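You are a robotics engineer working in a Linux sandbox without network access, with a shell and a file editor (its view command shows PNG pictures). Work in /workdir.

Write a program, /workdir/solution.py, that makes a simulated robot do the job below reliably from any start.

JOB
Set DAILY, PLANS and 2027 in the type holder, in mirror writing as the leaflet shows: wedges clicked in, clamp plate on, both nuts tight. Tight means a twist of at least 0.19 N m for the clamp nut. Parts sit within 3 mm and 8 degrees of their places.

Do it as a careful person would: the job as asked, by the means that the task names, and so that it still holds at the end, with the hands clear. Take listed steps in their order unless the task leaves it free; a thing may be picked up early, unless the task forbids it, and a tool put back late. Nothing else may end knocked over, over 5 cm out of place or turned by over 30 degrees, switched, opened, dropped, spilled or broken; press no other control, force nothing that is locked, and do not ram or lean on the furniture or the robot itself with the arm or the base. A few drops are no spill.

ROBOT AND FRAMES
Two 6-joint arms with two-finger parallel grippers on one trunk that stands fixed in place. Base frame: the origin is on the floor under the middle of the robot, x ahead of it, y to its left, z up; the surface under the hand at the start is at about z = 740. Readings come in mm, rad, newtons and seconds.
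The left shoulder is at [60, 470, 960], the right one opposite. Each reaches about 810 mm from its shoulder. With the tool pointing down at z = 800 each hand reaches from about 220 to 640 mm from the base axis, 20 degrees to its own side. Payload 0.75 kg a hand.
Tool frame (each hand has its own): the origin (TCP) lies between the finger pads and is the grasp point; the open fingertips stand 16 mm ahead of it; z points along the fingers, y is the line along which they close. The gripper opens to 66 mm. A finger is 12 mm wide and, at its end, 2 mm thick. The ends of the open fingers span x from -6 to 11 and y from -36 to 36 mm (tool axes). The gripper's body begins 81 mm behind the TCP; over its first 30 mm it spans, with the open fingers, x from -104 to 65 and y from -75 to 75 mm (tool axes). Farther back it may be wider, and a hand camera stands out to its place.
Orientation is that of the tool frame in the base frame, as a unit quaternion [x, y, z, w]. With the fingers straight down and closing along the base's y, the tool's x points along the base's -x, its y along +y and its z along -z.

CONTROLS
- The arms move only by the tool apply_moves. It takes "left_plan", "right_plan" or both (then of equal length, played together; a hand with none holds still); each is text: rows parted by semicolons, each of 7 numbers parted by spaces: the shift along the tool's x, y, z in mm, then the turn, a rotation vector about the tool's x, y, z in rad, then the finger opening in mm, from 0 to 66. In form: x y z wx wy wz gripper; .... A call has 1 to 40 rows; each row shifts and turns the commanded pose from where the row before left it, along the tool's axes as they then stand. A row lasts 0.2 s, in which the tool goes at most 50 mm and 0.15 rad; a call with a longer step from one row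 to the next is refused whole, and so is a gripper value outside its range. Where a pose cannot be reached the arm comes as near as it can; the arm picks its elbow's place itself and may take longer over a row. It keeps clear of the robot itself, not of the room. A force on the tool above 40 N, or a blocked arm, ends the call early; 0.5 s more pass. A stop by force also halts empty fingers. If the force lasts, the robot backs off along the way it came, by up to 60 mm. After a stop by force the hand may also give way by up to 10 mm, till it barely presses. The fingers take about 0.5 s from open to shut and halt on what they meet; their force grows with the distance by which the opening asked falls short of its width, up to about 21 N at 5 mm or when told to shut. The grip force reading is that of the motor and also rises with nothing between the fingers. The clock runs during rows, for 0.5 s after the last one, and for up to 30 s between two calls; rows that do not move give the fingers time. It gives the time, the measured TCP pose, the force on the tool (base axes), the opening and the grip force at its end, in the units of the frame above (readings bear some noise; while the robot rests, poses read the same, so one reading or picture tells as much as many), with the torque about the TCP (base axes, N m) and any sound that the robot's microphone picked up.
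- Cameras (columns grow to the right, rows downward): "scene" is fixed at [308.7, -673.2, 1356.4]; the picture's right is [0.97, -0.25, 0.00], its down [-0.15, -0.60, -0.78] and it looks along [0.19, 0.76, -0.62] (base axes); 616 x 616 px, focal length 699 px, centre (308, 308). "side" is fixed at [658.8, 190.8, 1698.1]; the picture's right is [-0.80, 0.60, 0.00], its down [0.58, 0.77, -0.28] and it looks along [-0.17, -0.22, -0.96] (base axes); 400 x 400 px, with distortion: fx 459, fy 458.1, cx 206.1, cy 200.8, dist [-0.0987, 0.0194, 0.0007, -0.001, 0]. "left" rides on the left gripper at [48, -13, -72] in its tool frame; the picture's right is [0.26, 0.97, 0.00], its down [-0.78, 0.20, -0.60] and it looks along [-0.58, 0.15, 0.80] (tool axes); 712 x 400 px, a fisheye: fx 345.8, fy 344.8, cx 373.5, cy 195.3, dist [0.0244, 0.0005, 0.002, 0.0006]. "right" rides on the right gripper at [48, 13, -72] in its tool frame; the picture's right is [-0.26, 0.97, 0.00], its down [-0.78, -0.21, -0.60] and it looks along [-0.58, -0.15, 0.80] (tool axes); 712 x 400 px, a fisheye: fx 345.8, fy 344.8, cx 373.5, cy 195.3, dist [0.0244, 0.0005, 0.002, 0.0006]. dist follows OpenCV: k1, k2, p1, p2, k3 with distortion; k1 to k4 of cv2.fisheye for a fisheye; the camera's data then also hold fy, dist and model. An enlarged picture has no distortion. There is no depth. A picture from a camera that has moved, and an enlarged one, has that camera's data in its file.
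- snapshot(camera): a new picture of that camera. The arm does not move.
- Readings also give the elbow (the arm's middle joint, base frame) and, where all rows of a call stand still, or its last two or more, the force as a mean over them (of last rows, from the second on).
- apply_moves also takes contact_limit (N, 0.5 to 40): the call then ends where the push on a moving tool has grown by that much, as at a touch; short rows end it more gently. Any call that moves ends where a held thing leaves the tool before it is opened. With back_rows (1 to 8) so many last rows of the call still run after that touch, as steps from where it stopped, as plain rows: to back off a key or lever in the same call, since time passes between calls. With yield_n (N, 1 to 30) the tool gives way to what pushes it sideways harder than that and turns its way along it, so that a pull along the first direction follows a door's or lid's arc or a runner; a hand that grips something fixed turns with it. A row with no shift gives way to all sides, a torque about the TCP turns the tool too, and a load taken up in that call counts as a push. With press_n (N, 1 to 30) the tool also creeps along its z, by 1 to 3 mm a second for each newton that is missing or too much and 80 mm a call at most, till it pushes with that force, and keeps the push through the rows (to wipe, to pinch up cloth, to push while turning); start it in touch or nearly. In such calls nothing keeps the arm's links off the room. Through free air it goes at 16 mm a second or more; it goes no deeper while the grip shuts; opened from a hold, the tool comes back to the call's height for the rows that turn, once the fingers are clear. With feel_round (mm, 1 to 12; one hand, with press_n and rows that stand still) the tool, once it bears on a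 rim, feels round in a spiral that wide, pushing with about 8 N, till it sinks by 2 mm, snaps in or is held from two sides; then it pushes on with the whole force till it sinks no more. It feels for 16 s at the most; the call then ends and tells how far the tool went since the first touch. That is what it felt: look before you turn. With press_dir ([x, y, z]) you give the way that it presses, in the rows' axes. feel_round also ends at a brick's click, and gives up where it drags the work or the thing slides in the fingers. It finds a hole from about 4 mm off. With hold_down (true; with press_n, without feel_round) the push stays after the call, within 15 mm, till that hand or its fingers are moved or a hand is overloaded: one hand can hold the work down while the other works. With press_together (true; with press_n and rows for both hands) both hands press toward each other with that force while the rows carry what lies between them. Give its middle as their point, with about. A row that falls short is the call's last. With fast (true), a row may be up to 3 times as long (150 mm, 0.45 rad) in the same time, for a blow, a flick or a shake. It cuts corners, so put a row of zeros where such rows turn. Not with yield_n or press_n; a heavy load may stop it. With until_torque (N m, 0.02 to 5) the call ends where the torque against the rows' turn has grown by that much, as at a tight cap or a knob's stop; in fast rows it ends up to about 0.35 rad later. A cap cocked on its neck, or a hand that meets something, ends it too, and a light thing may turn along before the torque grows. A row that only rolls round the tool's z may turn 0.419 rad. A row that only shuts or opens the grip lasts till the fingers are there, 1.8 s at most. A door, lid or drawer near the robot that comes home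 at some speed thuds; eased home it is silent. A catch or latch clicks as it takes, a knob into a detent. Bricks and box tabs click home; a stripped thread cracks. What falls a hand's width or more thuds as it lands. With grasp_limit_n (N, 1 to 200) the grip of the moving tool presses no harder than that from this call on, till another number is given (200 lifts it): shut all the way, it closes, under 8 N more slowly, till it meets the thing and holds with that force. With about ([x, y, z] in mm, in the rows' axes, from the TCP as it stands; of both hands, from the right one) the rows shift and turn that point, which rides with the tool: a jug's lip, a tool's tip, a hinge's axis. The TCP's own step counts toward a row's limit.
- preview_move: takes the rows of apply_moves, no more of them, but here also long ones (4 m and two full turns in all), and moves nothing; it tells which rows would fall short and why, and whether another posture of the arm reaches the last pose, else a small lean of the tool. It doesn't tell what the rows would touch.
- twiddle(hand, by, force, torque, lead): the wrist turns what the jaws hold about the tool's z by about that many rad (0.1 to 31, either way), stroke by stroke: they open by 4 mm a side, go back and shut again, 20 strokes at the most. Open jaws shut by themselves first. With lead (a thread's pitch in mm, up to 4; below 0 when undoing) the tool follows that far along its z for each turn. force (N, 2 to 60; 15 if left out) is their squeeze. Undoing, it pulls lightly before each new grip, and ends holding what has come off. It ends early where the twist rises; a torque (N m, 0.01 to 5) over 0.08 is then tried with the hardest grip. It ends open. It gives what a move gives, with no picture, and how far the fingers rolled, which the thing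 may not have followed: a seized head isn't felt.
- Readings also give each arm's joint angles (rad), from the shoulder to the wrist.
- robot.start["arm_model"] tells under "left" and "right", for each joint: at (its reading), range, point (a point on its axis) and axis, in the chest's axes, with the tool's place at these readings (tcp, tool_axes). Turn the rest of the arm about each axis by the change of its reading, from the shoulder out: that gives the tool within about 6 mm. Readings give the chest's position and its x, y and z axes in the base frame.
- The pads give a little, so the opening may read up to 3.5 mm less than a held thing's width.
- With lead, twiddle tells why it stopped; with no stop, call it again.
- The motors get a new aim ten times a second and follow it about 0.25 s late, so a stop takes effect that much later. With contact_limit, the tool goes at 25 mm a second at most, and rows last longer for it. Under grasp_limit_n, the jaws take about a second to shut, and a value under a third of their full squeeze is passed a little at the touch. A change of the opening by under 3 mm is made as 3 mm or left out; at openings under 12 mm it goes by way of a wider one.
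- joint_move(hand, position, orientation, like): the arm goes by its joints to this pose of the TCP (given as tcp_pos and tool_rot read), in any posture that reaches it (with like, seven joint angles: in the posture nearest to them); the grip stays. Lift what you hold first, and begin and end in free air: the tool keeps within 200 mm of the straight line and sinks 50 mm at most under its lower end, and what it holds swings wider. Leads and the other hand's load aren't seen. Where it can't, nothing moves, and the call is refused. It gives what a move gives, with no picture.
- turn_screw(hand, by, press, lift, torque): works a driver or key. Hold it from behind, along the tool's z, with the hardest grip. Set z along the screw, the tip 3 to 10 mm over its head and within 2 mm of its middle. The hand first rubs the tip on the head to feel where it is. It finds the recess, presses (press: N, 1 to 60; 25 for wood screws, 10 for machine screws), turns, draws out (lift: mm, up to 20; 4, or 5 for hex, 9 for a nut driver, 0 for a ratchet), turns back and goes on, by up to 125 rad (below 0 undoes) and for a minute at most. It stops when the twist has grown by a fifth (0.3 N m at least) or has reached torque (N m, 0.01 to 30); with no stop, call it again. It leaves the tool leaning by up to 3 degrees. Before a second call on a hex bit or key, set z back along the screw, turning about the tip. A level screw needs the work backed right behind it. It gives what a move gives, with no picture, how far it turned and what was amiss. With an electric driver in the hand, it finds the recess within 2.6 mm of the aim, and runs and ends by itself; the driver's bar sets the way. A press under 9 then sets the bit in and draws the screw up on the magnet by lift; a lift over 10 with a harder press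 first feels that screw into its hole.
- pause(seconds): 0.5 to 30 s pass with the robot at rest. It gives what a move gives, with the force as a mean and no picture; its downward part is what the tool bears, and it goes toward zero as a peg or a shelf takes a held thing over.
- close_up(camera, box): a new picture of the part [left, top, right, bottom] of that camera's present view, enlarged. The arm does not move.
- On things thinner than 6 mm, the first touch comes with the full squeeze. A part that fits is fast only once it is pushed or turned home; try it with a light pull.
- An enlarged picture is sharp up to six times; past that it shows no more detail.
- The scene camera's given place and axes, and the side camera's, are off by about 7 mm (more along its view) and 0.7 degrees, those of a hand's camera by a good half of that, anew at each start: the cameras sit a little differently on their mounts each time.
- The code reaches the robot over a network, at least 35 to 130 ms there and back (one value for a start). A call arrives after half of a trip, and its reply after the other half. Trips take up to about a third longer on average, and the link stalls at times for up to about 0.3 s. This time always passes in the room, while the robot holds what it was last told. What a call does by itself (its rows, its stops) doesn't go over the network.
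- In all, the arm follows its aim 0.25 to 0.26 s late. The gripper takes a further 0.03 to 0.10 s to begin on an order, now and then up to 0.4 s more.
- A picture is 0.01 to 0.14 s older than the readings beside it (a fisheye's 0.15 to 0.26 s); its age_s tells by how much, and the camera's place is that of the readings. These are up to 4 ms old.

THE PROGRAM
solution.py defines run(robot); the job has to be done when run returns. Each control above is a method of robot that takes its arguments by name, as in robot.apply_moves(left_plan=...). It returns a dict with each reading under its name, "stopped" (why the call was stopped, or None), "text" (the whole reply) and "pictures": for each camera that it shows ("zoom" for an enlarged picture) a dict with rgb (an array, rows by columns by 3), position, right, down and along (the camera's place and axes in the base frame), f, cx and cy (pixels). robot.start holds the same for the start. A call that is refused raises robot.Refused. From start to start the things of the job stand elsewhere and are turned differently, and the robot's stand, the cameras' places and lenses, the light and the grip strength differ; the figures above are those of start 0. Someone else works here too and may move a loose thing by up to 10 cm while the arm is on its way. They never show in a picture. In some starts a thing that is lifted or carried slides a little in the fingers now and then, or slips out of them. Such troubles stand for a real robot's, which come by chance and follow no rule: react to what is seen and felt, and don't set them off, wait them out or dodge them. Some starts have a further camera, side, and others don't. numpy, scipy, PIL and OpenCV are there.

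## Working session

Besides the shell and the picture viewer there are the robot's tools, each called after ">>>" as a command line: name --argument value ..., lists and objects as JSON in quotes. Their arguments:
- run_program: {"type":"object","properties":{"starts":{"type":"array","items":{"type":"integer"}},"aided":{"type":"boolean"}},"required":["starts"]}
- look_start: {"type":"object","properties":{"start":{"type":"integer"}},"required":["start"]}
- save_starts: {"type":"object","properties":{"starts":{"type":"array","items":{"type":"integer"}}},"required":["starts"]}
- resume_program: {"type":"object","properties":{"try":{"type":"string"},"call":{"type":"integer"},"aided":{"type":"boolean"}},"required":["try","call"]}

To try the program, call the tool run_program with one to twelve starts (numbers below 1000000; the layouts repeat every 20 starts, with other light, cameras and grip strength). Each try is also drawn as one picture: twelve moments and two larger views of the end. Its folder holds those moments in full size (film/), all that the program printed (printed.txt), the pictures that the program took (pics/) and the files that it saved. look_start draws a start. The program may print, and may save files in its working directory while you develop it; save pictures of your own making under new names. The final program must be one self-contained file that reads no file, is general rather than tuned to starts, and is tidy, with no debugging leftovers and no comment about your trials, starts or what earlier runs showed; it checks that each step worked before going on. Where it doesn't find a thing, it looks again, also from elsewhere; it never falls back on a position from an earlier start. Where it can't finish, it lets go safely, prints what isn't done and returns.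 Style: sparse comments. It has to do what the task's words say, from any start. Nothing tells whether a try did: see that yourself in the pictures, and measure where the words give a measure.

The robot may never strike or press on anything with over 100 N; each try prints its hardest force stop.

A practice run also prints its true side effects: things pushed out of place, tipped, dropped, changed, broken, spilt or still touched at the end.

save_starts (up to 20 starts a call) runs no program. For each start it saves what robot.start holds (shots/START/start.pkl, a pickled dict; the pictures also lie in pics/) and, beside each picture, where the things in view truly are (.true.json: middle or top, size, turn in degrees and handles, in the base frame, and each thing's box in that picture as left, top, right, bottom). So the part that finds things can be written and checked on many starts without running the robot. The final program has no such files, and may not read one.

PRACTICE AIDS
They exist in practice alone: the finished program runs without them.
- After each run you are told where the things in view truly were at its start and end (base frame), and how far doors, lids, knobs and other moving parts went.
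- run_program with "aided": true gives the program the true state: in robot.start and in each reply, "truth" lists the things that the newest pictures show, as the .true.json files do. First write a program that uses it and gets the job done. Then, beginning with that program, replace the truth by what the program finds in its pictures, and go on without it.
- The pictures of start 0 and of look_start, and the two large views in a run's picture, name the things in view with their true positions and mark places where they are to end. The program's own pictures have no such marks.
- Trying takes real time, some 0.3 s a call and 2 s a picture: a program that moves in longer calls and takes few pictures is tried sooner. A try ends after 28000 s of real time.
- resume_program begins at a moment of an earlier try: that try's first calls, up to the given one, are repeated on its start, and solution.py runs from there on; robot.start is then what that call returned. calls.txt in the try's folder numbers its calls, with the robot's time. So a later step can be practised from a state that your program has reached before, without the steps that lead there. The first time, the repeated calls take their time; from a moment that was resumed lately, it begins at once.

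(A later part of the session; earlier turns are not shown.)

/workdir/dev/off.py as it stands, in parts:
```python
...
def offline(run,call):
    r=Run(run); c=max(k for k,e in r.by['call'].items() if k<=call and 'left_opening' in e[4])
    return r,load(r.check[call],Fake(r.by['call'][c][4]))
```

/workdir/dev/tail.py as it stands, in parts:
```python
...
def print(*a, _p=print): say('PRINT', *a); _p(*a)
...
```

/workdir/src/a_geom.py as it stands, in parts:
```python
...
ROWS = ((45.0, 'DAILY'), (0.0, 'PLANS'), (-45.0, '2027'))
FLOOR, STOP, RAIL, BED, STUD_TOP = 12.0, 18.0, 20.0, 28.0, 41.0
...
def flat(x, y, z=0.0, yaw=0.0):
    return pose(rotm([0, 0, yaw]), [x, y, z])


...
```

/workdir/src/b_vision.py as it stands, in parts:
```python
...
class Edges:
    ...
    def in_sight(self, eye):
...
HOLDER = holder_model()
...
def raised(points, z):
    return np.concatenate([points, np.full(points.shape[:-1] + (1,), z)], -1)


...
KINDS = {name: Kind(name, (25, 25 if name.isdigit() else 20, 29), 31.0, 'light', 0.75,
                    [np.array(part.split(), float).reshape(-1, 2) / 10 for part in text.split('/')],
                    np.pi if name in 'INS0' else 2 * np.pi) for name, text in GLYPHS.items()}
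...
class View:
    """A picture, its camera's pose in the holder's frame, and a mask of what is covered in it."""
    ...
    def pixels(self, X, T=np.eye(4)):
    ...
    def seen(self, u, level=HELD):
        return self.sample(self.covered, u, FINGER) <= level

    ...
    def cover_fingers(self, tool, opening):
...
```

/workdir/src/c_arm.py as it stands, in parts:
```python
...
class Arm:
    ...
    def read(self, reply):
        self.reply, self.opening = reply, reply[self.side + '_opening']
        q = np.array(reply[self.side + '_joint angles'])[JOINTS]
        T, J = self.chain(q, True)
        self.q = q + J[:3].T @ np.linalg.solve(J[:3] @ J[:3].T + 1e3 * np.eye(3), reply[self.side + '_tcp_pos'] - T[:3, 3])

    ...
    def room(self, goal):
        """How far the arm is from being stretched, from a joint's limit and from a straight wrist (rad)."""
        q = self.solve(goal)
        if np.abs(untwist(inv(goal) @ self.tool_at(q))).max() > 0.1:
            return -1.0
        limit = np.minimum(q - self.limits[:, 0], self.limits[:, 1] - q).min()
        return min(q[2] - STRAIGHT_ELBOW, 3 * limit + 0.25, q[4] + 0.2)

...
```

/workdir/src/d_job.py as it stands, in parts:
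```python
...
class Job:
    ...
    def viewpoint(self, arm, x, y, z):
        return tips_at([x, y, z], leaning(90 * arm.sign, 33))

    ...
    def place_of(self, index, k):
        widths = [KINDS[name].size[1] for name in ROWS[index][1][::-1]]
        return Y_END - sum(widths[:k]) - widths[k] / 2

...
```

```bash
cd /workdir && sed -n 300,600p src/d_job.py
```

```text
        arm.settle(tilted(3.5, -nudge, 49), edge(), FAIR * [1.3, 1.3, 2, 1, 1, 1], 3)
        ahead, force = (1.0, (0, 0.5, 0)) if nudge else (0, TOUCH)
        for _ in range(3):
            arm.settle(tilted(3.5, -nudge, 27), edge(), FAIR, 2)
            self.check(arm)
            arm.settle(tilted(3.5, -nudge, 23.5), edge(), FINE * [1.5, 2, 1.4, 1.5, 1.5, 1.2], 4)
            if nudge:
                arm.step(tilted(3.5, ahead, 23.5), edge(), FAIR, force)
            arm.step(tilted(3, ahead, 16.5), edge(), FAIR, force)
            arm.step(tilted(-1, ahead, 16), edge(), FAIR, force)
            arm.step(flat(x - 1.5, y + ahead, FLOOR) @ inv(arm.held), edge(), FINE, force)
            self.check(arm)
            if (arm.tool @ arm.held)[2, 3] < FLOOR + 4.5:
                return
            arm.step(shift(z=8) @ arm.tool, edge(), FAIR, TOUCH)
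        raise Failed('%s did not go into its channel' % arm.part.kind.name)

    def place_of(self, index, k):
        widths = [KINDS[name].size[1] for name in ROWS[index][1][::-1]]
        return Y_END - sum(widths[:k]) - widths[k] / 2

    def slide(self, arm, index):
        """Pushes the held block, the last of its row, toward the closed end as far as the arm reaches; lets it go."""
        x, row, bottom = ROWS[index][0], self.rows[index], arm.held[:3, 3]

        def at(y):
            return flat(x, y, FLOOR - 1) @ inv(arm.held)

        def now():
            return (arm.tool @ arm.held)[1, 3]
        home = self.place_of(index, len(row) - 1)
        goal = next((y for y in np.arange(home, now(), -1.0) if arm.room(at(y)) > 0.4), now())
        for _ in range(8):
            if now() > goal - 4:
                break
            arm.step(at(min(now() + 14, goal)), bottom, FAIR, (0, 0.5, 0))
        for _ in range(3 if goal == home else 0):
            arm.step(at(home + 1.5), bottom, FAIR, (0, 1.5, 0))
            if now() > home - 0.8:
                break
        self.check(arm)
        T = arm.tool @ arm.held
        if T[2, 3] > FLOOR + 6 or abs(T[0, 3] - x) > 2.5:
            raise Failed('%s came out of its channel' % arm.part.kind.name)
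        self.release(arm, flat(x, T[1, 3], FLOOR), 34)
        for k in range(len(row) - 2, -1, -1):
            packed = row[k + 1].xy[1] + (row[k].kind.size[1] + row[k + 1].kind.size[1]) / 2
            row[k].pose = flat(x, min(max(row[k].xy[1], packed), self.place_of(index, k)), FLOOR)

    def close_row(self, index):
        """Takes the last block again where it stands, and slides the row shut with it."""
        part, x = self.rows[index][-1], ROWS[index][0]
        ends = part.pose, flat(x, self.place_of(index, len(self.rows[index]) - 1), FLOOR)
        options = [(arm, grasp(90 * arm.sign, 35, 3, 18)) for arm in (self.left, self.right)]
        arm, local = max(options, key=lambda o: (min(o[0].room(ends[0] @ o[1]), 0.4), o[0].room(ends[1] @ o[1])))
        self.pick(arm, part, local)
        self.slide(arm, index)

    def slot(self, arm, index, kind, local):
        row, x, half = self.rows[index], ROWS[index][0], kind.size[1] / 2
        top = row[-1].xy[1] - row[-1].kind.size[1] / 2 - (6 if arm is self.right else 9) if row else Y_END - 7
        return next((y for y in np.arange(top - half, Y_STOP + half + 5, -1.0) if arm.room(flat(x, y, FLOOR) @ local) > 0.44), None)

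    def set_type(self, index, name):
        def options(part):
            arms = (self.right, self.left) if part.xy[1] < 0 else (self.left, self.right)
            return [(arm, usual_grasp(part.kind, 90 * arm.sign, 33)) for arm in arms]
        arm, part, local = self.fetch(name, options)
        if self.slot(arm, index, part.kind, local) is None:
            self.close_row(index)
        y = self.slot(arm, index, part.kind, local)
        if y is None:
            raise Failed('there is no room for %s' % name)
        self.pick(arm, part, local)
        self.lower_into_channel(arm, ROWS[index][0], y)
        self.rows[index].append(part)
        self.slide(arm, index)
        return arm

    def finish_row(self, arm, index):
        """Checks that every block of a row stands in its place, and makes the row a landmark."""
        x, row = ROWS[index][0], self.rows[index]
        for _ in range(3):
            arm.asked = 66
            self.travel(arm, self.viewpoint(arm, x, 10 if arm is self.left else -15, 105))
            view = self.check(arm)
            poses = [self.measure(view, part) for part in row]
            if any(T is None for T in poses):
                raise Failed('a block of %s is not in its place' % ROWS[index][1])
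            for part, T in zip(row, poses):
                part.pose = flat(*T[:2, 3], FLOOR, yaw_of(T))
            if row[-1].xy[1] > self.place_of(index, len(row) - 1) - 1.2:
                for part in row:
                    part.landmark = Edges(apply(part.pose, part.kind.segments), 4, 'light', FITTED)
                return
            self.close_row(index)
            self.park(self.other(arm))
        raise Failed('%s could not be pushed together' % ROWS[index][1])

    def set_wedge(self, index):
        last = self.rows[index][-1]
        x, y = ROWS[index][0], last.xy[1] - last.kind.size[1] / 2 - 11
        arm, part, local = self.fetch('wedge', lambda part: [(self.right, usual_grasp(part.kind, 90, 30))])
        self.pick(arm, part, local)
        self.lower_into_channel(arm, x, y, 3.5)
        self.release(arm, flat(x, y - 0.5, FLOOR), 34, 30)
        return part

    def press_wedge(self, part):
        arm, corner = self.right, FINGERTIPS + [-5, 0, 0]

        def at(z):
            return pose(R, np.r_[part.xy - [0, 1], z] - R @ corner)
        for heading, lean in ((90, 10), (70, 12), (60, 15), (60, 18), (60, 22)):
            R = leaning(heading, lean)
            if arm.room(at(BED)) > 0.55:
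                break
        self.park(self.left)
        self.approach(arm, at(58), 0)
        self.check(arm)
        arm.settle(at(49), corner, FAIR, 2)
        arm.settle(at(37), corner, FAIR * [1, 1, 1, 1.5, 1.5, 2], 3)
        for force in (3, 10, 18, 26, 32):
            arm.step(at(BED - 1), corner, FAIR, (0, 0, -force))
            if 'snap' in arm.reply['text']:
                break
        else:
            say('NO SNAP')
        arm.go(at(62), pace=10)
        part.secured = True

    # The clamp

    def set_plate(self):
        def options(part):
            def merit(local):
                ends = part.pose @ local, PLATE_PLACE @ local
                return min(self.left.room(T) for T in ends) - 0.3 * (np.ptp([self.left.solve(T)[5] for T in ends]) > np.pi)
            grasps = sorted((usual_grasp(part.kind, h, 28) for h in range(-20, 110, 3)), key=merit, reverse=True)
            return [(self.left, local) for local in grasps if self.left.room(PLATE_PLACE @ local) > 0.4]
        arm, part, local = self.fetch('plate', options)
        self.pick(arm, part, local)

        def at(z):
            return shift(z=z - BED) @ PLATE_PLACE @ inv(arm.held)

        def between_holes():
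            return apply(arm.held, [14, 0, 0])
        arm.go(shift(z=70) @ arm.tool, at(75), at(60))
        for _ in range(6):
            self.check(arm)
            arm.settle(at(47), between_holes(), FAIR, 2)
            self.check(arm)
            arm.settle(at(43.5), between_holes(), np.array([0.7, 0.7, 1.5, 1.2, 1.2, 0.6]))
            for z in (37, 30, BED):
                arm.step(at(z), between_holes(), FINE, TOUCH)
            self.check(arm)
            if (arm.tool @ arm.held)[2, 3] < BED + 5:
                break
            arm.step(at(47), between_holes(), FAIR, TOUCH)
        else:
            raise Failed('the plate did not go over the studs')
        self.release(arm, PLATE_PLACE, 30, 50)
        T = self.measure(self.check(arm), part)
        if T is None or np.linalg.norm(T[:3, 3] - PLATE_PLACE[:3, 3]) > 2.5:
            raise Failed('the plate does not lie in its place')
        part.pose = flat(*T[:2, 3], BED, yaw_of(T))
        part.landmark = Edges(apply(part.pose, part.kind.segments[:4]), 2.5, 'green', FITTED)

    def start_nut(self, stud):
        def options(part):
            return [(self.right, usual_grasp(part.kind, heading, 24)) for heading in (58, 40, 75, 20, 95, 0)]
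        arm, part, local = self.fetch('nut', options)
        self.pick(arm, part, local)
        arm.held = arm.held @ flat(0, 0, 0, heading_of(inv(arm.held)) - np.radians(58))

        def at(z):
            return flat(*stud, z) @ inv(arm.held)
        self.travel(arm, at(60))
        for _ in range(6):
            self.check(arm)
            arm.settle(at(47), arm.held[:3, 3], FAIR, 2)
            self.check(arm)
            arm.settle(at(43), arm.held[:3, 3], np.array([0.5, 0.5, 1.2, 1.5, 1.5, 3]))
            for z in (39, 36):
                arm.step(at(z), arm.held[:3, 3], FINE * [0.6, 0.6, 1, 1, 1.5, 3], TOUCH)
            self.check(arm)
            T = arm.tool @ arm.held
            if T[2, 3] < STUD_TOP - 1 and np.linalg.norm(T[:2, 3] - stud) < 1.5:
                break
            arm.step(at(46), arm.held[:3, 3], FAIR, TOUCH)
        else:
            raise Failed('the nut did not go onto its stud')
        self.release(arm, flat(*stud, STUD_TOP - 2), 36, 30)
        return part

    def tighten(self, part):
        """Runs a nut down by rolling the wrist. Where the hand has to lean, it does so along the line of the grip."""
        arm, stroke = self.right, 2.4
        x, y = (apply(flat(*arm.state[6:10]), part.pose[:3, 3]) - arm.points[0])[:2]
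        for lean in range(15):
            R = leaning(np.degrees(np.arctan2(y, x) - arm.state[9]), lean) @ rotm([0, 0, np.pi / 2 - stroke / 2])
            if arm.room(tips_at(part.pose[:3, 3], R)) > 0.4:
                break
        tolerance = np.array([1.3, 1.3, 1.6, 2, 2, 8])

        def aim():
            T, alike = self.look(arm).locate(part.kind, nut, spread(2, 2, 4, 0.02, 0.02, 0.001), 6)
            if alike < part.kind.enough:
                raise Failed('a nut is off its stud')
            return flat(*T[:3, 3])

        def at(rise=0):
            return tips_at([*nut[:2, 3], max(nut[2, 3] + 2, NUT_SEAT + 3) + rise], R)
        nut = part.pose
        self.park(self.left)
        self.approach(arm, at(35), 36)
        arm.go(at(24))
        self.check(arm)
        nut = aim()
        arm.settle(at(13), FINGERTIPS, FAIR, 3)
        for k in range(26):
            arm.settle(at(), FINGERTIPS, tolerance, 3)
            if k % 4 == 0:
                nut = aim()
                arm.settle(at(), FINGERTIPS, tolerance, 3)
            arm.grip(0)
            if arm.roll(stroke, 0.2, until_torque=0.12):
                break
            arm.roll(-stroke, 0.4, 34)
            nut = shift(z=-0.5) @ nut
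        else:
            raise Failed('a nut did not run down')
        for torque in (0.2, 0.24, 0.28, 0.34):
            arm.grip(34)
            arm.anchor()
            arm.settle(at() @ flat(0, 0, 0, 0.8), FINGERTIPS, tolerance, 3)
            arm.grip(0)
            say('LADDER', torque, arm.roll(0.6, 0.03, until_torque=torque), arm.q[5])
        arm.grip(36)
        part.pose, part.secured = flat(*part.xy, NUT_SEAT), True
        arm.go(shift(z=40) @ arm.tool, pace=10)

    def set_row(self, index):
        arm = self.right
        for name in ROWS[index][1][::-1][len(self.rows[index]):]:
            arm = self.set_type(index, name)
        if not self.rows[index][-1].landmark:
            self.finish_row(arm, index)

    def placed(self, name, x):
        return next((p for p in self.parts if p.fitted and p.kind.name == name and abs(p.xy[0] - x) < 15), None)

    def proceed(self):
        for index in range(3):
            self.set_row(index)
        for index, (x, _) in enumerate(ROWS):
            wedge = self.placed('wedge', x) or self.set_wedge(index)
            if not wedge.secured:
                self.press_wedge(wedge)
        if not self.placed('plate', 0):
            self.set_plate()
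        for stud in STUDS:
            nut = self.placed('nut', stud[0]) or self.start_nut(stud)
            if not nut.secured:
                self.tighten(nut)
        self.park(self.right)

    def work(self, fresh=True):
        setbacks, best = 0, 0
        while setbacks < 3:
            try:
                if fresh:
                    self.recover()
                return self.proceed()
            except (Failed, self.robot.Refused) as trouble:
                print('Trouble:', trouble)
                progress = sum(part.fitted for part in self.parts)
                setbacks, best, fresh = 1 if progress > best else setbacks + 1, max(best, progress), True
        print('Not done')


def run(robot):
    Job(robot).work()
```

```bash
cd /workdir && cat dev/tail.py dev/build.py dev/off.py dev/ld.py dev/tr.sh dev/crop.py dev/show.py; cat dev/quiet.txt; ls runs
```

```text
# ---- dev hooks ----
import pickle, time, traceback, base64, zlib, io
np.set_printoptions(precision=1, suppress=True, linewidth=200, floatmode='fixed')
REAL = []
LOG, TEXT, COUNT, JOB, CHECK = [], [], [0], [None], {}
def say(*a):
    TEXT.append('%4d ' % COUNT[0] + ' '.join(('%.2f' % v if isinstance(v, float) else str(v)) for v in a))
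def fmt(T):
    return '%s %s' % (T[:3, 3], np.degrees(rotv(T[:3, :3])))
class Proxy:
    def __init__(s, r): s.r, s.start, s.Refused = r, r.start, r.Refused
    def __getattr__(s, name):
        f = getattr(s.r, name)
        def call(**k):
            t=time.time(); o = f(**k); COUNT[0] += 1; REAL.append((COUNT[0], name, round(time.time()-t,1), o.get('t')))
            LOG.append(('call', COUNT[0], name, k, {a: b for a, b in o.items() if a != 'pictures'}))
            extra = [l for l in o.get('text', '').split('\n') if l and not l.startswith(('t:', 'left_', 'right_', 'chest', 'left joints', 'right joints', 'stops so far'))]
            if o.get('stopped') or (extra and name not in ('snapshot', 'close_up')): say('  >>', name, o.get('stopped'), '|'.join(extra)[:400])
            return o
        return call
def hook(cls, name, before=None, after=None):
    f = getattr(cls, name, None)
    if f is None: return
    def g(s, *a, **k):
        m = before(s, *a, **k) if before else None
        o = f(s, *a, **k)
        if after: after(s, m, o, *a, **k)
        return o
    setattr(cls, name, g)
def _fb(s, path, still=0, push=None): return s.q.copy(), s.rising.copy(), s.falling.copy()
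def _fa(s, m, o, path, still=0, push=None):
    free = push is None
    LOG.append(('follow', COUNT[0], s.side, dict(q0=m[0], rising=m[1], falling=m[2], path=np.array(path), q=s.q.copy(), qc=s.inverse(s.command, s.q), way=s.way.copy(), free=free, asked=s.asked, opening=s.opening)))
    T = s.tool; G = s.tool_at(path[-1])
    say('   mv', s.side[0], len(path), 'tip', apply(T, FINGERTIPS), 'err', apply(T, FINGERTIPS) - apply(G, FINGERTIPS), 'dq', np.round((s.q - path[-1]) * 1e3).astype(int), *(() if free else ('C', s.reply[s.side + '_contact_force'], 'part', (T @ s.held)[:3, 3] if s.part else '')))
hook(Arm, 'follow', _fb, _fa)
def _la(s, m, o, box=None):
    if not hasattr(s, 'm0'): s.m0 = inv(s.chain(s.q)) @ stated_pose(o.picture)
    dd = stated_pose(o.picture)[:3, 3] - (s.chain(s.q) @ s.m0)[:3, 3]
    say('  look', s.side[0], box or '', dd if np.abs(dd).max() > 0.35 else '')
    LOG.append(('look', COUNT[0], s.side, dict(camera=o.camera.copy(), mount=s.mount.copy(), q=s.q.copy(), state=s.state.copy(), cov=s.cov.copy(), opening=s.opening, box=box)))
hook(Arm, 'look', None, _la)
FITS = []
hook(View, 'fit', None, lambda s, m, o, edges, *a, **k: FITS.append(o) if edges[0] is HOLDER else None)
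def _ra(s, m, o, view, *a, **k):
    T = s.tool; b = max(FITS, key=lambda f: f[2]) if FITS else (0, 0, 0, 0.0); FITS.clear()
    LOG.append(('reg', COUNT[0], s.side, dict(camera=view.camera.copy(), covered=cv2.imencode('.png', view.covered)[1], ok=o, fit=b, q=s.q.copy(), before=m, after=T, mount=s.mount.copy())))
    say('  reg', s.side[0], o, b[2], float(b[3]), 'd', apply(T, FINGERTIPS) - apply(m, FINGERTIPS), np.degrees(rotv(T[:3, :3] @ m[:3, :3].T)))
hook(Arm, 'register', lambda s, *a, **k: s.tool, _ra)
hook(Arm, 'calibrate', None, lambda s, m, o, v: say('  cal', s.side, o, s.mount[:3, 3]))
hook(Arm, 'grip', None, lambda s, m, o, g, *a, **k: say('  grip', s.side[0], g, s.opening, s.reply[s.side + '_gripper_force']))
hook(Arm, 'roll', None, lambda s, m, o, a, *b, **k: say('  roll', float(a), 'q %.2f lead %.0f' % (s.q[5], 1e3 * (s.inverse(s.command, s.q) - s.q)[5]), 'tip', apply(s.tool, FINGERTIPS), 'M %.2f' % s.reply[s.side + '_moment'][2], s.opening))
hook(Arm, 'settle', None, lambda s, m, o, *a, **k: say('   settled', float(o)) if o > 1 else None)
DEPTH = [0]
def _db(s, *a, **k): DEPTH[0] += 1
def _da(s, m, o, *a, **k):
    DEPTH[0] -= 1
    if o: say('  det', '; '.join('%s %s %.0f %.2f' % (f[0].name, f[1][:3, 3], np.degrees(yaw_of(f[1])), f[2]) for f in o))
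hook(View, 'detect', _db, _da)
hook(View, 'refine', None, lambda s, m, o, kind, T, *a, **k: None if DEPTH[0] else say('  fit', kind.name, fmt(o[0]), 'moved', o[0][:3, 3] - T[:3, 3], float(o[1])))
def dump(job):
    def plain(o):
        if isinstance(o, Kind): return ('@kind', o.name)
        if isinstance(o, Part): return ('@part', next(i for i, p in enumerate(allparts) if p is o))
        if isinstance(o, Edges): return ('@edges', vars(o))
        if isinstance(o, Arm): return ('@arm', o.side)
        if isinstance(o, list): return [plain(v) for v in o]
        if isinstance(o, tuple): return tuple(plain(v) for v in o)
        if isinstance(o, dict): return {k: plain(v) for k, v in o.items()}
        return o
    allparts = list(job.parts)
    skip = ('robot', 'reply', 'left', 'right')
    d = lambda o: {k: plain(v) for k, v in vars(o).items() if k not in skip}
    return pickle.dumps(dict(job=d(job), parts=[d(p) for p in allparts], left=d(job.left), right=d(job.right)))
def load(blob, robot):
    S = pickle.loads(blob); job = Job.__new__(Job); job.robot = robot
    parts = [Part.__new__(Part) for _ in S['parts']]; job.left, job.right = Arm.__new__(Arm), Arm.__new__(Arm)
    def rich(o):
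        if isinstance(o, tuple) and len(o) == 2 and isinstance(o[0], str) and o[0][:1] == '@':
            if o[0] == '@edges':
                e = Edges.__new__(Edges); vars(e).update(o[1]); return e
            return KINDS[o[1]] if o[0] == '@kind' else parts[o[1]] if o[0] == '@part' else getattr(job, o[1])
        if isinstance(o, list): return [rich(v) for v in o]
        if isinstance(o, tuple): return tuple(rich(v) for v in o)
        if isinstance(o, dict): return {k: rich(v) for k, v in o.items()}
        return o
    for o, d in [(job, S['job']), (job.left, S['left']), (job.right, S['right'])] + list(zip(parts, S['parts'])): vars(o).update(rich(d))
    for p in parts: vars(p).setdefault('landmark', None); vars(p).setdefault('secured', False)
    for a in (job.left, job.right): vars(a).setdefault('part', None); vars(a).setdefault('calibrated', True); a.robot = robot; a.read(robot.start)
    return job
def mark(name):
    def before(s, *a, **k):
        JOB[0] = s
        say('==', name, *[getattr(v, 'side', getattr(getattr(v, 'kind', v), 'name', v)) for v in a if not isinstance(v, np.ndarray)])
        try: CHECK[COUNT[0]] = dump(s)
        except Exception as e: say('nodump', e)
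    return before
for _n, _f in list(vars(Job).items()):
    if callable(_f) and _n[0] != '_' and _n not in QUIET: hook(Job, _n, mark(_n))
def _rb(s):
    if s.parts:
        for cam, box in (('scene', [150, 130, 616, 596]),):
            s.robot.close_up(camera=cam, box=box)
        for a in (s.left, s.right):
            if a.part: a.look()
hook(Job, 'recover', _rb)
_run = run
def print(*a, _p=print): say('PRINT', *a); _p(*a)
def run(robot):
    P = Proxy(robot); t0 = time.time()
    try:
        if RESUME:
            COUNT[0] = RESUME[0]
            JOB[0] = load(zlib.decompress(base64.b64decode(RESUME[1])), P); experiment(JOB[0])
        elif 'experiment' in globals(): experiment(Job(P))
        else: _run(P)
    except Exception:
        say(traceback.format_exc()); print(traceback.format_exc()[-200:])
    finally:
        try: CHECK[COUNT[0]] = dump(JOB[0])
        except Exception as e: say('nodump', e)
        pickle.dump(dict(log=LOG, check=CHECK, real=REAL), open('log.pkl', 'wb')); open('log.txt', 'w').write('\n'.join(TEXT) + '\n')
        print('calls', COUNT[0], 'real %.0f cpu %.0f' % (time.time() - t0, time.process_time()))
"""build.py [--final] [--exp file] [--resume RUN CALL]"""
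import sys,glob,pickle,zlib,base64
a=sys.argv
s='\n\n'.join(open(f).read() for f in sorted(glob.glob('/workdir/src/*.py')))
if '--final' not in a:
    r=None
    if '--resume' in a:
        i=a.index('--resume'); c=int(a[i+2]); C=pickle.load(open(f'/workdir/runs/{a[i+1]}/log.pkl','rb'))['check']
        r=(c,base64.b64encode(zlib.compress(C[c])).decode())
    s+='\nRESUME=%r\nQUIET=%r\n'%(r,open('/workdir/dev/quiet.txt').read().split())
    if '--exp' in a: s+=open(a[a.index('--exp')+1]).read()
    elif r: s+='def experiment(job): job.work(False)\n'
    s+=open('/workdir/dev/tail.py').read()
open('/workdir/solution.py','w').write(s); compile(s,'solution.py','exec')
exec(open('/workdir/dev/ld.py').read())
import zlib, base64
RESUME=None; QUIET=[]
_t=open('/workdir/dev/tail.py').read()
exec(_t[_t.index('def dump(job)'):_t.index('def mark(name)')])
class Fake:
    def __init__(s,start): s.start=start
def offline(run,call):
    r=Run(run); c=max(k for k,e in r.by['call'].items() if k<=call and 'left_opening' in e[4])
    return r,load(r.check[call],Fake(r.by['call'][c][4]))
import sys,pickle,time,glob,json,os
from PIL import Image
for _f in sorted(glob.glob('/workdir/src/*.py')): exec(compile(open(_f).read(),_f,'exec'))
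np.set_printoptions(precision=1,suppress=True,linewidth=200,floatmode='fixed')
class Run:
    def __init__(s,name):
        s.dir=sorted(glob.glob('/workdir/runs/%s*'%name))[0]; D=pickle.load(open(s.dir+'/log.pkl','rb')); s.log,s.check=D['log'],D['check']
        fs=[f for f in sorted(glob.glob(s.dir+'/pics/*.png'),key=lambda f:int(os.path.basename(f).split('_')[0])) if not os.path.basename(f).startswith('000_')]
        cs=[e[1] for e in s.log if e[0]=='call' and e[2] in('snapshot','close_up')]
        s.file=dict(zip(cs[::-1],fs[::-1])); s.by={}
        for e in s.log: s.by.setdefault(e[0],{})[e[1]]=e
    def pic(s,c):
        f=s.file[c]; p=json.load(open(f[:-4]+'.json')); p['rgb']=np.array(Image.open(f).convert('RGB')); return p
    def view(s,c,reg=True):
        L=s.by['look'][c][3]; R=s.by.get('reg',{}).get(c)
        v=View(s.pic(c),(R[3] if R and reg else L)['camera'].copy())
        if R and R[3]['covered'].size!=v.covered.size//8: v.covered=cv2.imdecode(R[3]['covered'],0)
        else: v.cover_fingers(L['camera']@inv(L['mount']),L['opening'])
        return v
def draw(v,items=None,sc=1.0,mask=True):
    im=v.picture['rgb'].copy()
    if mask: im[cv2.morphologyEx(v.covered,cv2.MORPH_GRADIENT,np.ones((2,2),np.uint8))>0]=(0,0,255)
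    im=cv2.resize(im,None,fx=sc,fy=sc,interpolation=cv2.INTER_CUBIC)
    if items is None: items=[(HOLDER.X[HOLDER.in_sight(v.camera[:3,3])],np.eye(4))]
    for X,T in items:
        for u in v.pixels(X,T):
            if np.abs(u).max()<3000: cv2.circle(im,tuple(int(round(a)) for a in ((u+.5)*sc-.5)*8),6,(0,255,0),-1,cv2.LINE_AA,3)
    return im
def sheet(ims,cols=2,out='/tmp/m.png'):
    h=max(i.shape[0] for i in ims); w=max(i.shape[1] for i in ims); W=np.zeros((h*-(-len(ims)//cols),w*cols,3),np.uint8)
    for k,i in enumerate(ims): W[k//cols*h:k//cols*h+i.shape[0],k%cols*w:k%cols*w+i.shape[1]]=i
    Image.fromarray(W).save(out)
#!/bin/bash
# tr.sh RUN from to : condensed log
awk -v a=$2 -v b=$3 '$1>=a && $1<=b' $(ls -d /workdir/runs/$1* | head -1)/log.txt | grep -v "  look" | sed -E 's/ +/ /g; s/\[ /[/g; s/ dq \[[^]]*\]//; s/ C \[[^]]*\]/ C/' | cut -c1-${4:-130}
# crop.py cols scale x0 y0 x1 y1 RUN:call ...
exec(open('/workdir/dev/ld.py').read())
cols=int(sys.argv[1]); sc=float(sys.argv[2]); x0,y0,x1,y1=map(int,sys.argv[3:7]); ims=[]; R={}
for a in sys.argv[7:]:
    if ':' in a: n,c=a.split(':')
    else: c=a
    r=R.get(n) or R.setdefault(n,Run(n)); im=r.pic(int(c))['rgb'][y0:y1,x0:x1]
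    im=(255*(im/255.)**0.7).astype(np.uint8)
    im=cv2.resize(im,None,fx=sc,fy=sc,interpolation=cv2.INTER_AREA if sc<1 else cv2.INTER_CUBIC)
    cv2.putText(im,n[-3:]+':'+c,(4,14),0,0.45,(255,255,255),1); ims.append(im)
sheet(ims,cols)
# show.py RUN cols scale calls...   (negative scale: no overlay)
exec(open('/workdir/dev/ld.py').read())
r=Run(sys.argv[1]); sc=float(sys.argv[3]); ims=[]
for c in map(int,sys.argv[4:]):
    if c in r.by.get('look',{}) and sc>0: im=draw(r.view(c),sc=sc)
    else: im=cv2.resize(r.pic(c)['rgb'],None,fx=abs(sc),fy=abs(sc),interpolation=cv2.INTER_AREA if abs(sc)<1 else cv2.INTER_CUBIC)
    cv2.putText(im,str(c),(4,18),0,0.6,(255,255,255),2); ims.append(im)
sheet(ims,int(sys.argv[2]))
other viewpoint travel look note slot park check work register measure place_of set_row clearance opening_for free_place missing proceed fetch placed approach
002_start13
003_start0
004_start0
004_start15
004_start7
005_start0
006_start1
007_start1
008_start0
009_start0
010_start0
011_start0
012_start0
013_start0
014_start0
015_start0
016_start0
017_start0
018_start0
019_start0
020_start0
021_start1
021_start12
021_start13
021_start2
021_start3
021_start4
021_start5
021_start9
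```

```bash
cd /workdir && ls runs/021_start2 runs/021_start2/film | head -40; grep "==" runs/021_start2/log.txt | awk '{printf "%s:%s ", $1, $3}' | cut -c1-2500
```

```text
runs/021_start2:
calls.txt
film
film.png
log.pkl
log.txt
pics
printed.txt
solution.py

runs/021_start2/film:
00_0s.png
01_38s.png
02_88s.png
03_129s.png
04_188s.png
05_268s.png
06_418s.png
07_574s.png
08_714s.png
09_836s.png
10_1032s.png
11_1185s.png
0:recover 2:take_stock 2:take_bearings 9:survey 15:take_bearings 26:survey 32:set_type 32:pick 38:lower_into_channel 48:slide 50:release 52:set_type 52:pick 58:lower_into_channel 69:slide 72:release 74:set_type 74:pick 77:recover 80:take_stock 80:take_bearings 84:survey 90:take_bearings 94:survey 100:set_type 100:pick 107:lower_into_channel 117:slide 120:release 122:set_type 122:pick 129:lower_into_channel 138:slide 144:release 146:set_type 146:pick 155:lower_into_channel 166:slide 170:release 172:finish_row 175:recover 177:take_stock 177:take_bearings 181:survey 187:take_bearings 191:survey 197:finish_row 199:set_type 199:pick 208:lower_into_channel 218:slide 223:release 225:set_type 225:pick 235:lower_into_channel 245:slide 248:release 250:set_type 250:pick 258:lower_into_channel 267:slide 270:release 272:set_type 272:pick 278:lower_into_channel 288:slide 293:release 295:set_type 295:pick 302:lower_into_channel 312:slide 315:release 317:finish_row 319:set_type 319:pick 327:lower_into_channel 339:slide 342:release 344:set_type 344:pick 352:lower_into_channel 362:slide 365:release 367:set_type 367:pick 375:lower_into_channel 387:slide 390:release 392:set_type 392:pick 400:lower_into_channel 412:slide 415:release 417:finish_row 419:set_wedge 419:pick 427:lower_into_channel 438:release 440:press_wedge 449:set_wedge 449:pick 456:lower_into_channel 466:release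 468:press_wedge 476:set_wedge 476:pick 483:lower_into_channel 495:release 497:press_wedge 505:set_plate 505:pick 519:recover 522:put_down 526:release 528:take_stock 528:take_bearings 531:survey 537:take_bearings 541:survey 547:set_plate 547:pick 571:release 574:start_nut 574:pick 647:recover 649:put_down 653:release 656:take_stock 656:take_bearings 660:survey 666:take_bearings 670:survey 676:start_nut 676:pick 749:recover 751:put_down 755:release 758:take_stock 758:take_bearings 762:survey 768:take_bearings 772:survey 778:start_nut 778:pick 
```

View /workdir/start0/pics/000_scene.png

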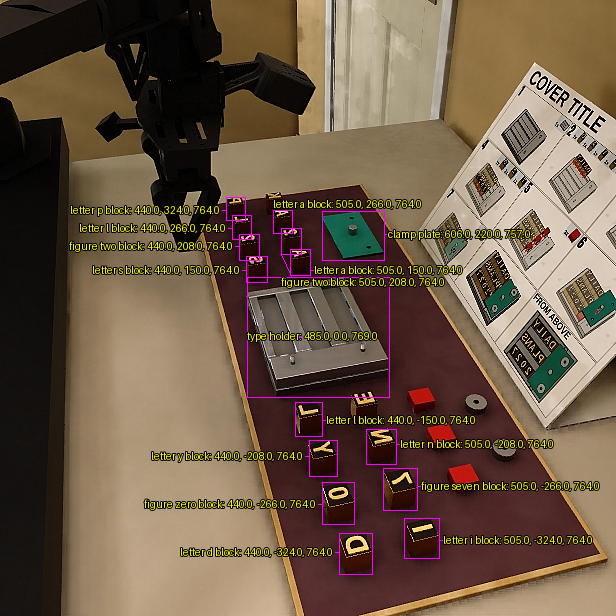

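```bash
cd /workdir && dev/tr.sh 021_start2 547 606 120 | grep -v settled | head -90
```

```text
 547 det E [20.3 -153.4 0.6] -0 0.98
 547 det nut [149.5 -242.3 2.8] -0 0.99; nut [149.4 -173.4 3.0] -0 0.99
 547 == set_plate
 547 == pick left plate
 548 mv r 13 tip [-67.7 -291.1 140.2] err [2.3 -1.1 0.2]
 551 mv l 32 tip [3.1 234.1 49.9] err [1.1 0.0 -0.1]
 552 fit plate [2.5 219.5 3.6] [0.1 -0.2 -0.1] moved [-1.4 0.0 3.6] 0.80
 553 mv l 4 tip [6.0 222.6 32.9] err [-0.2 0.4 0.3]
 554 mv l 3 tip [5.5 222.9 15.9] err [-0.8 0.7 0.2]
 555 mv l 3 tip [4.4 223.9 11.2] err [-1.9 1.7 -1.4]
 556 mv l 3 tip [5.8 223.2 12.1] err [-0.1 0.9 -0.7]
 557 grip l 0 12.80 24.20
 558 mv l 28 tip [1.7 -60.4 67.9] err [-1.0 0.7 -0.6]
 559 reg l True 72 0.77 d [0.2 2.6 -2.0] [0.1 0.1 0.3]
 559 fit plate [-2.0 -52.7 57.0] [-0.8 0.3 -89.9] moved [-1.3 0.7 -0.5] 0.73
 560 mv l 3 tip [3.8 -60.7 52.9] err [-0.3 0.7 -2.9]
 561 mv l 3 tip [4.0 -60.2 52.8] err [-0.3 1.0 -3.1]
 562 reg l True 64 0.72 d [0.3 0.7 -0.9] [-0.0 0.0 -0.2]
 562 fit plate [0.5 -54.6 42.9] [-0.8 -0.8 -90.1] moved [0.1 -0.0 -0.1] 0.72
 563 mv l 3 tip [2.2 -62.7 52.8] err [-1.8 -1.3 0.3]
 564 mv l 3 tip [4.6 -61.3 53.6] err [0.7 0.0 0.6]
 565 mv l 3 tip [5.0 -61.5 54.0] err [0.4 -0.2 0.4]
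 566 mv l 3 tip [3.4 -60.1 53.8] err [-0.4 1.2 0.4]
 567 mv l 3 tip [3.3 -60.4 54.1] err [-0.8 0.7 -0.3]
 568 mv l 3 tip [2.5 -62.4 46.5] err [-1.4 -0.9 0.6] C part [-1.3 -57.4 37.4]
 569 mv l 3 tip [2.4 -62.6 39.3] err [-1.4 -0.9 0.3] C part [-1.5 -57.5 30.1]
 570 mv l 3 tip [3.5 -63.2 38.9] err [-0.2 -1.5 1.9] C part [-0.2 -58.1 29.7]
 571 reg l True 61 0.54 d [0.0 0.6 -0.5] [0.1 0.0 -0.1]
 571 fit plate [0.2 -57.9 29.0] [-0.6 -1.5 -90.1] moved [-1.6 -0.2 -0.5] 0.70
 571 == release left 30 50
 572 grip l 30 29.80 0.10
 573 mv l 7 tip [2.8 -59.9 85.0] err [-0.6 0.7 -0.6]
 574 reg l True 111 0.70 d [-0.9 -0.2 -0.3] [-0.1 0.2 -0.1]
 574 fit plate [-0.1 -58.5 29.0] [-0.1 -0.1 -90.3] moved [-0.1 0.2 1.0] 0.83
 574 == start_nut (-44.0, -70.7)
 574 == pick right nut
 576 mv l 45 tip [-68.6 288.9 141.1] err [1.4 -1.1 1.1]
 578 mv r 17 tip [149.5 -240.3 51.1] err [-1.1 0.3 1.1]
 579 fit nut [148.9 -242.7 1.4] [0.0 0.0 -0.0] moved [0.1 -0.4 1.4] 0.99
 580 mv r 3 tip [148.8 -240.1 23.3] err [-1.2 0.8 -2.5]
 581 mv r 3 tip [149.1 -241.3 8.1] err [-0.9 -0.0 -0.9]
 582 mv r 3 tip [149.5 -241.7 4.7] err [-0.5 -0.8 -1.2]
 583 mv r 3 tip [150.4 -240.9 5.5] err [0.2 -0.2 0.3]
 584 grip r 0 22.30 23.80
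 585 mv r 23 tip [-40.4 -66.6 66.0] err [2.3 2.1 1.9]
 586 reg r True 131 0.82 d [1.1 -1.7 0.7] [-0.0 -0.2 -0.3]
 586 fit nut [-40.9 -70.7 61.2] [0.4 -0.4 -0.3] moved [0.3 -0.4 -1.4] 0.90
 587 mv r 3 tip [-42.0 -67.1 55.7] err [0.2 1.1 3.2]
 588 mv r 3 tip [-41.5 -67.7 53.8] err [0.8 0.5 1.3]
 589 reg r True 126 0.86 d [0.3 -0.0 0.7] [0.0 -0.1 0.0]
 589 fit nut [-43.0 -70.0 48.8] [0.4 0.2 0.3] moved [-0.0 0.0 -0.1] 0.91
 590 mv r 3 tip [-42.2 -67.6 51.2] err [0.1 1.1 2.0]
 591 mv r 3 tip [-43.1 -69.0 47.6] err [-0.5 -0.9 -1.1]
 592 mv r 3 tip [-41.8 -68.6 47.9] err [0.5 -0.3 -0.2]
 593 mv r 3 tip [-42.1 -68.2 47.9] err [-0.3 0.3 0.0]
 594 mv r 3 tip [-42.3 -67.1 47.6] err [-0.2 1.3 2.9] C part [-44.0 -69.5 42.0]
 595 mv r 3 tip [-41.5 -66.6 47.2] err [0.8 1.6 5.6] C part [-43.2 -69.0 41.6]
 596 reg r True 113 0.84 d [0.0 -0.2 0.3] [0.0 -0.1 -0.0]
 596 fit nut [-43.6 -70.0 42.3] [0.1 0.1 0.6] moved [0.3 -0.2 0.5] 0.93
 597 mv r 3 tip [-41.7 -68.0 51.2] err [0.1 -0.6 0.1] C part [-43.8 -71.3 46.1]
 598 reg r True 113 0.80 d [0.0 0.1 -0.1] [0.0 -0.0 0.1]
 598 fit nut [-43.8 -71.2 46.1] [-0.1 0.2 0.4] moved [-0.0 -0.0 0.1] 0.92
 599 reg r True 112 0.83 d [-0.0 -0.0 -0.0] [-0.0 -0.0 0.0]
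 599 fit nut [-43.9 -71.2 46.0] [-0.2 0.2 0.4] moved [-0.0 -0.0 -0.0] 0.92
 600 mv r 3 tip [-42.8 -67.6 51.1] err [-1.0 0.3 0.1]
 601 mv r 3 tip [-41.9 -67.7 47.1] err [0.2 -0.5 -0.9]
 602 mv r 3 tip [-40.9 -66.4 47.3] err [0.8 1.3 3.2] C part [-43.0 -69.6 42.3]
 603 mv r 3 tip [-40.3 -65.7 47.3] err [1.7 1.9 5.8] C part [-42.3 -69.0 42.3]
 604 reg r True 129 0.88 d [0.1 -0.3 0.2] [-0.0 -0.1 -0.0]
 604 fit nut [-42.3 -69.2 42.5] [0.3 -0.1 0.3] moved [-0.0 -0.0 0.1] 0.94
 605 mv r 3 tip [-41.2 -66.5 51.4] err [0.9 0.6 0.5] C part [-43.3 -69.8 46.5]
 606 reg r True 127 0.81 d [0.5 0.2 -0.2] [0.0 -0.1 0.0]
 606 fit nut [-42.8 -69.6 46.1] [0.0 0.1 0.6] moved [-0.0 -0.0 -0.0] 0.94
```

```bash
cd /workdir && cat > /tmp/t1.py <<'E'
exec(open('/workdir/dev/off.py').read())
r,job=offline('021_start2',172)
pic=r.pic(max(c for c in r.file if c<175 and r.by['call'][c][2]=='snapshot'))
for arm in (job.right,job.left):
  for idx,(x0,text) in enumerate(ROWS):
    out=[]
    for dx,y,z in ((0,-15,105),(0,10,105),(-10,10,115),(-15,10,120),(-15,20,115),(-20,5,120),(0,25,110),(-15,30,110)):
        T=job.viewpoint(arm,x0+dx*(idx==0),y,z); v=View(pic,T@arm.mount); v.cover_fingers(T,66)
        s=[]
        for k,n in enumerate(text[::-1]):
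            K=KINDS[n]; u=v.pixels(raised(K.grid,31),flat(x0,job.place_of(idx,k),FLOOR)); s.append(v.seen(u).mean())
        u=v.pixels(HOLDER.X); h=(v.seen(u,0)&HOLDER.in_sight(v.camera[:3,3])).sum()
        out.append('%s r%.2f s%.2f h%d'%((dx,y,z),arm.room(T),min(s),h))
    print(arm.side,text,' | '.join(out))
E
python3 /tmp/t1.py
```

```text
right DAILY (0, -15, 105) r0.62 s0.16 h963 | (0, 10, 105) r0.42 s1.00 h1015 | (-10, 10, 115) r0.51 s1.00 h1036 | (-15, 10, 120) r0.55 s1.00 h1065 | (-15, 20, 115) r0.48 s1.00 h1062 | (-20, 5, 120) r0.63 s1.00 h1084 | (0, 25, 110) r0.21 s1.00 h1016 | (-15, 30, 110) r0.39 s1.00 h1057
right PLANS (0, -15, 105) r0.93 s0.16 h951 | (0, 10, 105) r0.80 s1.00 h1059 | (-10, 10, 115) r0.79 s1.00 h1078 | (-15, 10, 120) r0.78 s1.00 h1083 | (-15, 20, 115) r0.73 s1.00 h1076 | (-20, 5, 120) r0.81 s1.00 h1077 | (0, 25, 110) r0.70 s1.00 h1069 | (-15, 30, 110) r0.67 s1.00 h1065
right 2027 (0, -15, 105) r0.99 s0.35 h714 | (0, 10, 105) r1.01 s1.00 h839 | (-10, 10, 115) r1.03 s1.00 h854 | (-15, 10, 120) r1.03 s1.00 h863 | (-15, 20, 115) r0.98 s1.00 h856 | (-20, 5, 120) r1.04 s1.00 h861 | (0, 25, 110) r0.96 s1.00 h848 | (-15, 30, 110) r0.94 s1.00 h837
left DAILY (0, -15, 105) r0.47 s1.00 h948 | (0, 10, 105) r0.65 s1.00 h941 | (-10, 10, 115) r0.71 s1.00 h1004 | (-15, 10, 120) r0.74 s1.00 h1028 | (-15, 20, 115) r0.80 s1.00 h1010 | (-20, 5, 120) r0.75 s1.00 h1053 | (0, 25, 110) r0.72 s1.00 h943 | (-15, 30, 110) r0.85 s1.00 h997
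left PLANS (0, -15, 105) r0.83 s1.00 h1018 | (0, 10, 105) r0.95 s1.00 h978 | (-10, 10, 115) r0.94 s1.00 h1000 | (-15, 10, 120) r0.93 s1.00 h1018 | (-15, 20, 115) r0.98 s1.00 h991 | (-20, 5, 120) r0.91 s1.00 h1025 | (0, 25, 110) r1.01 s1.00 h972 | (-15, 30, 110) r1.03 s1.00 h959
left 2027 (0, -15, 105) r1.02 s1.00 h796 | (0, 10, 105) r1.00 s1.00 h796 | (-10, 10, 115) r1.02 s1.00 h804 | (-15, 10, 120) r1.03 s1.00 h812 | (-15, 20, 115) r1.02 s1.00 h809 | (-20, 5, 120) r1.04 s1.00 h812 | (0, 25, 110) r1.00 s1.00 h789 | (-15, 30, 110) r1.00 s1.00 h777
```

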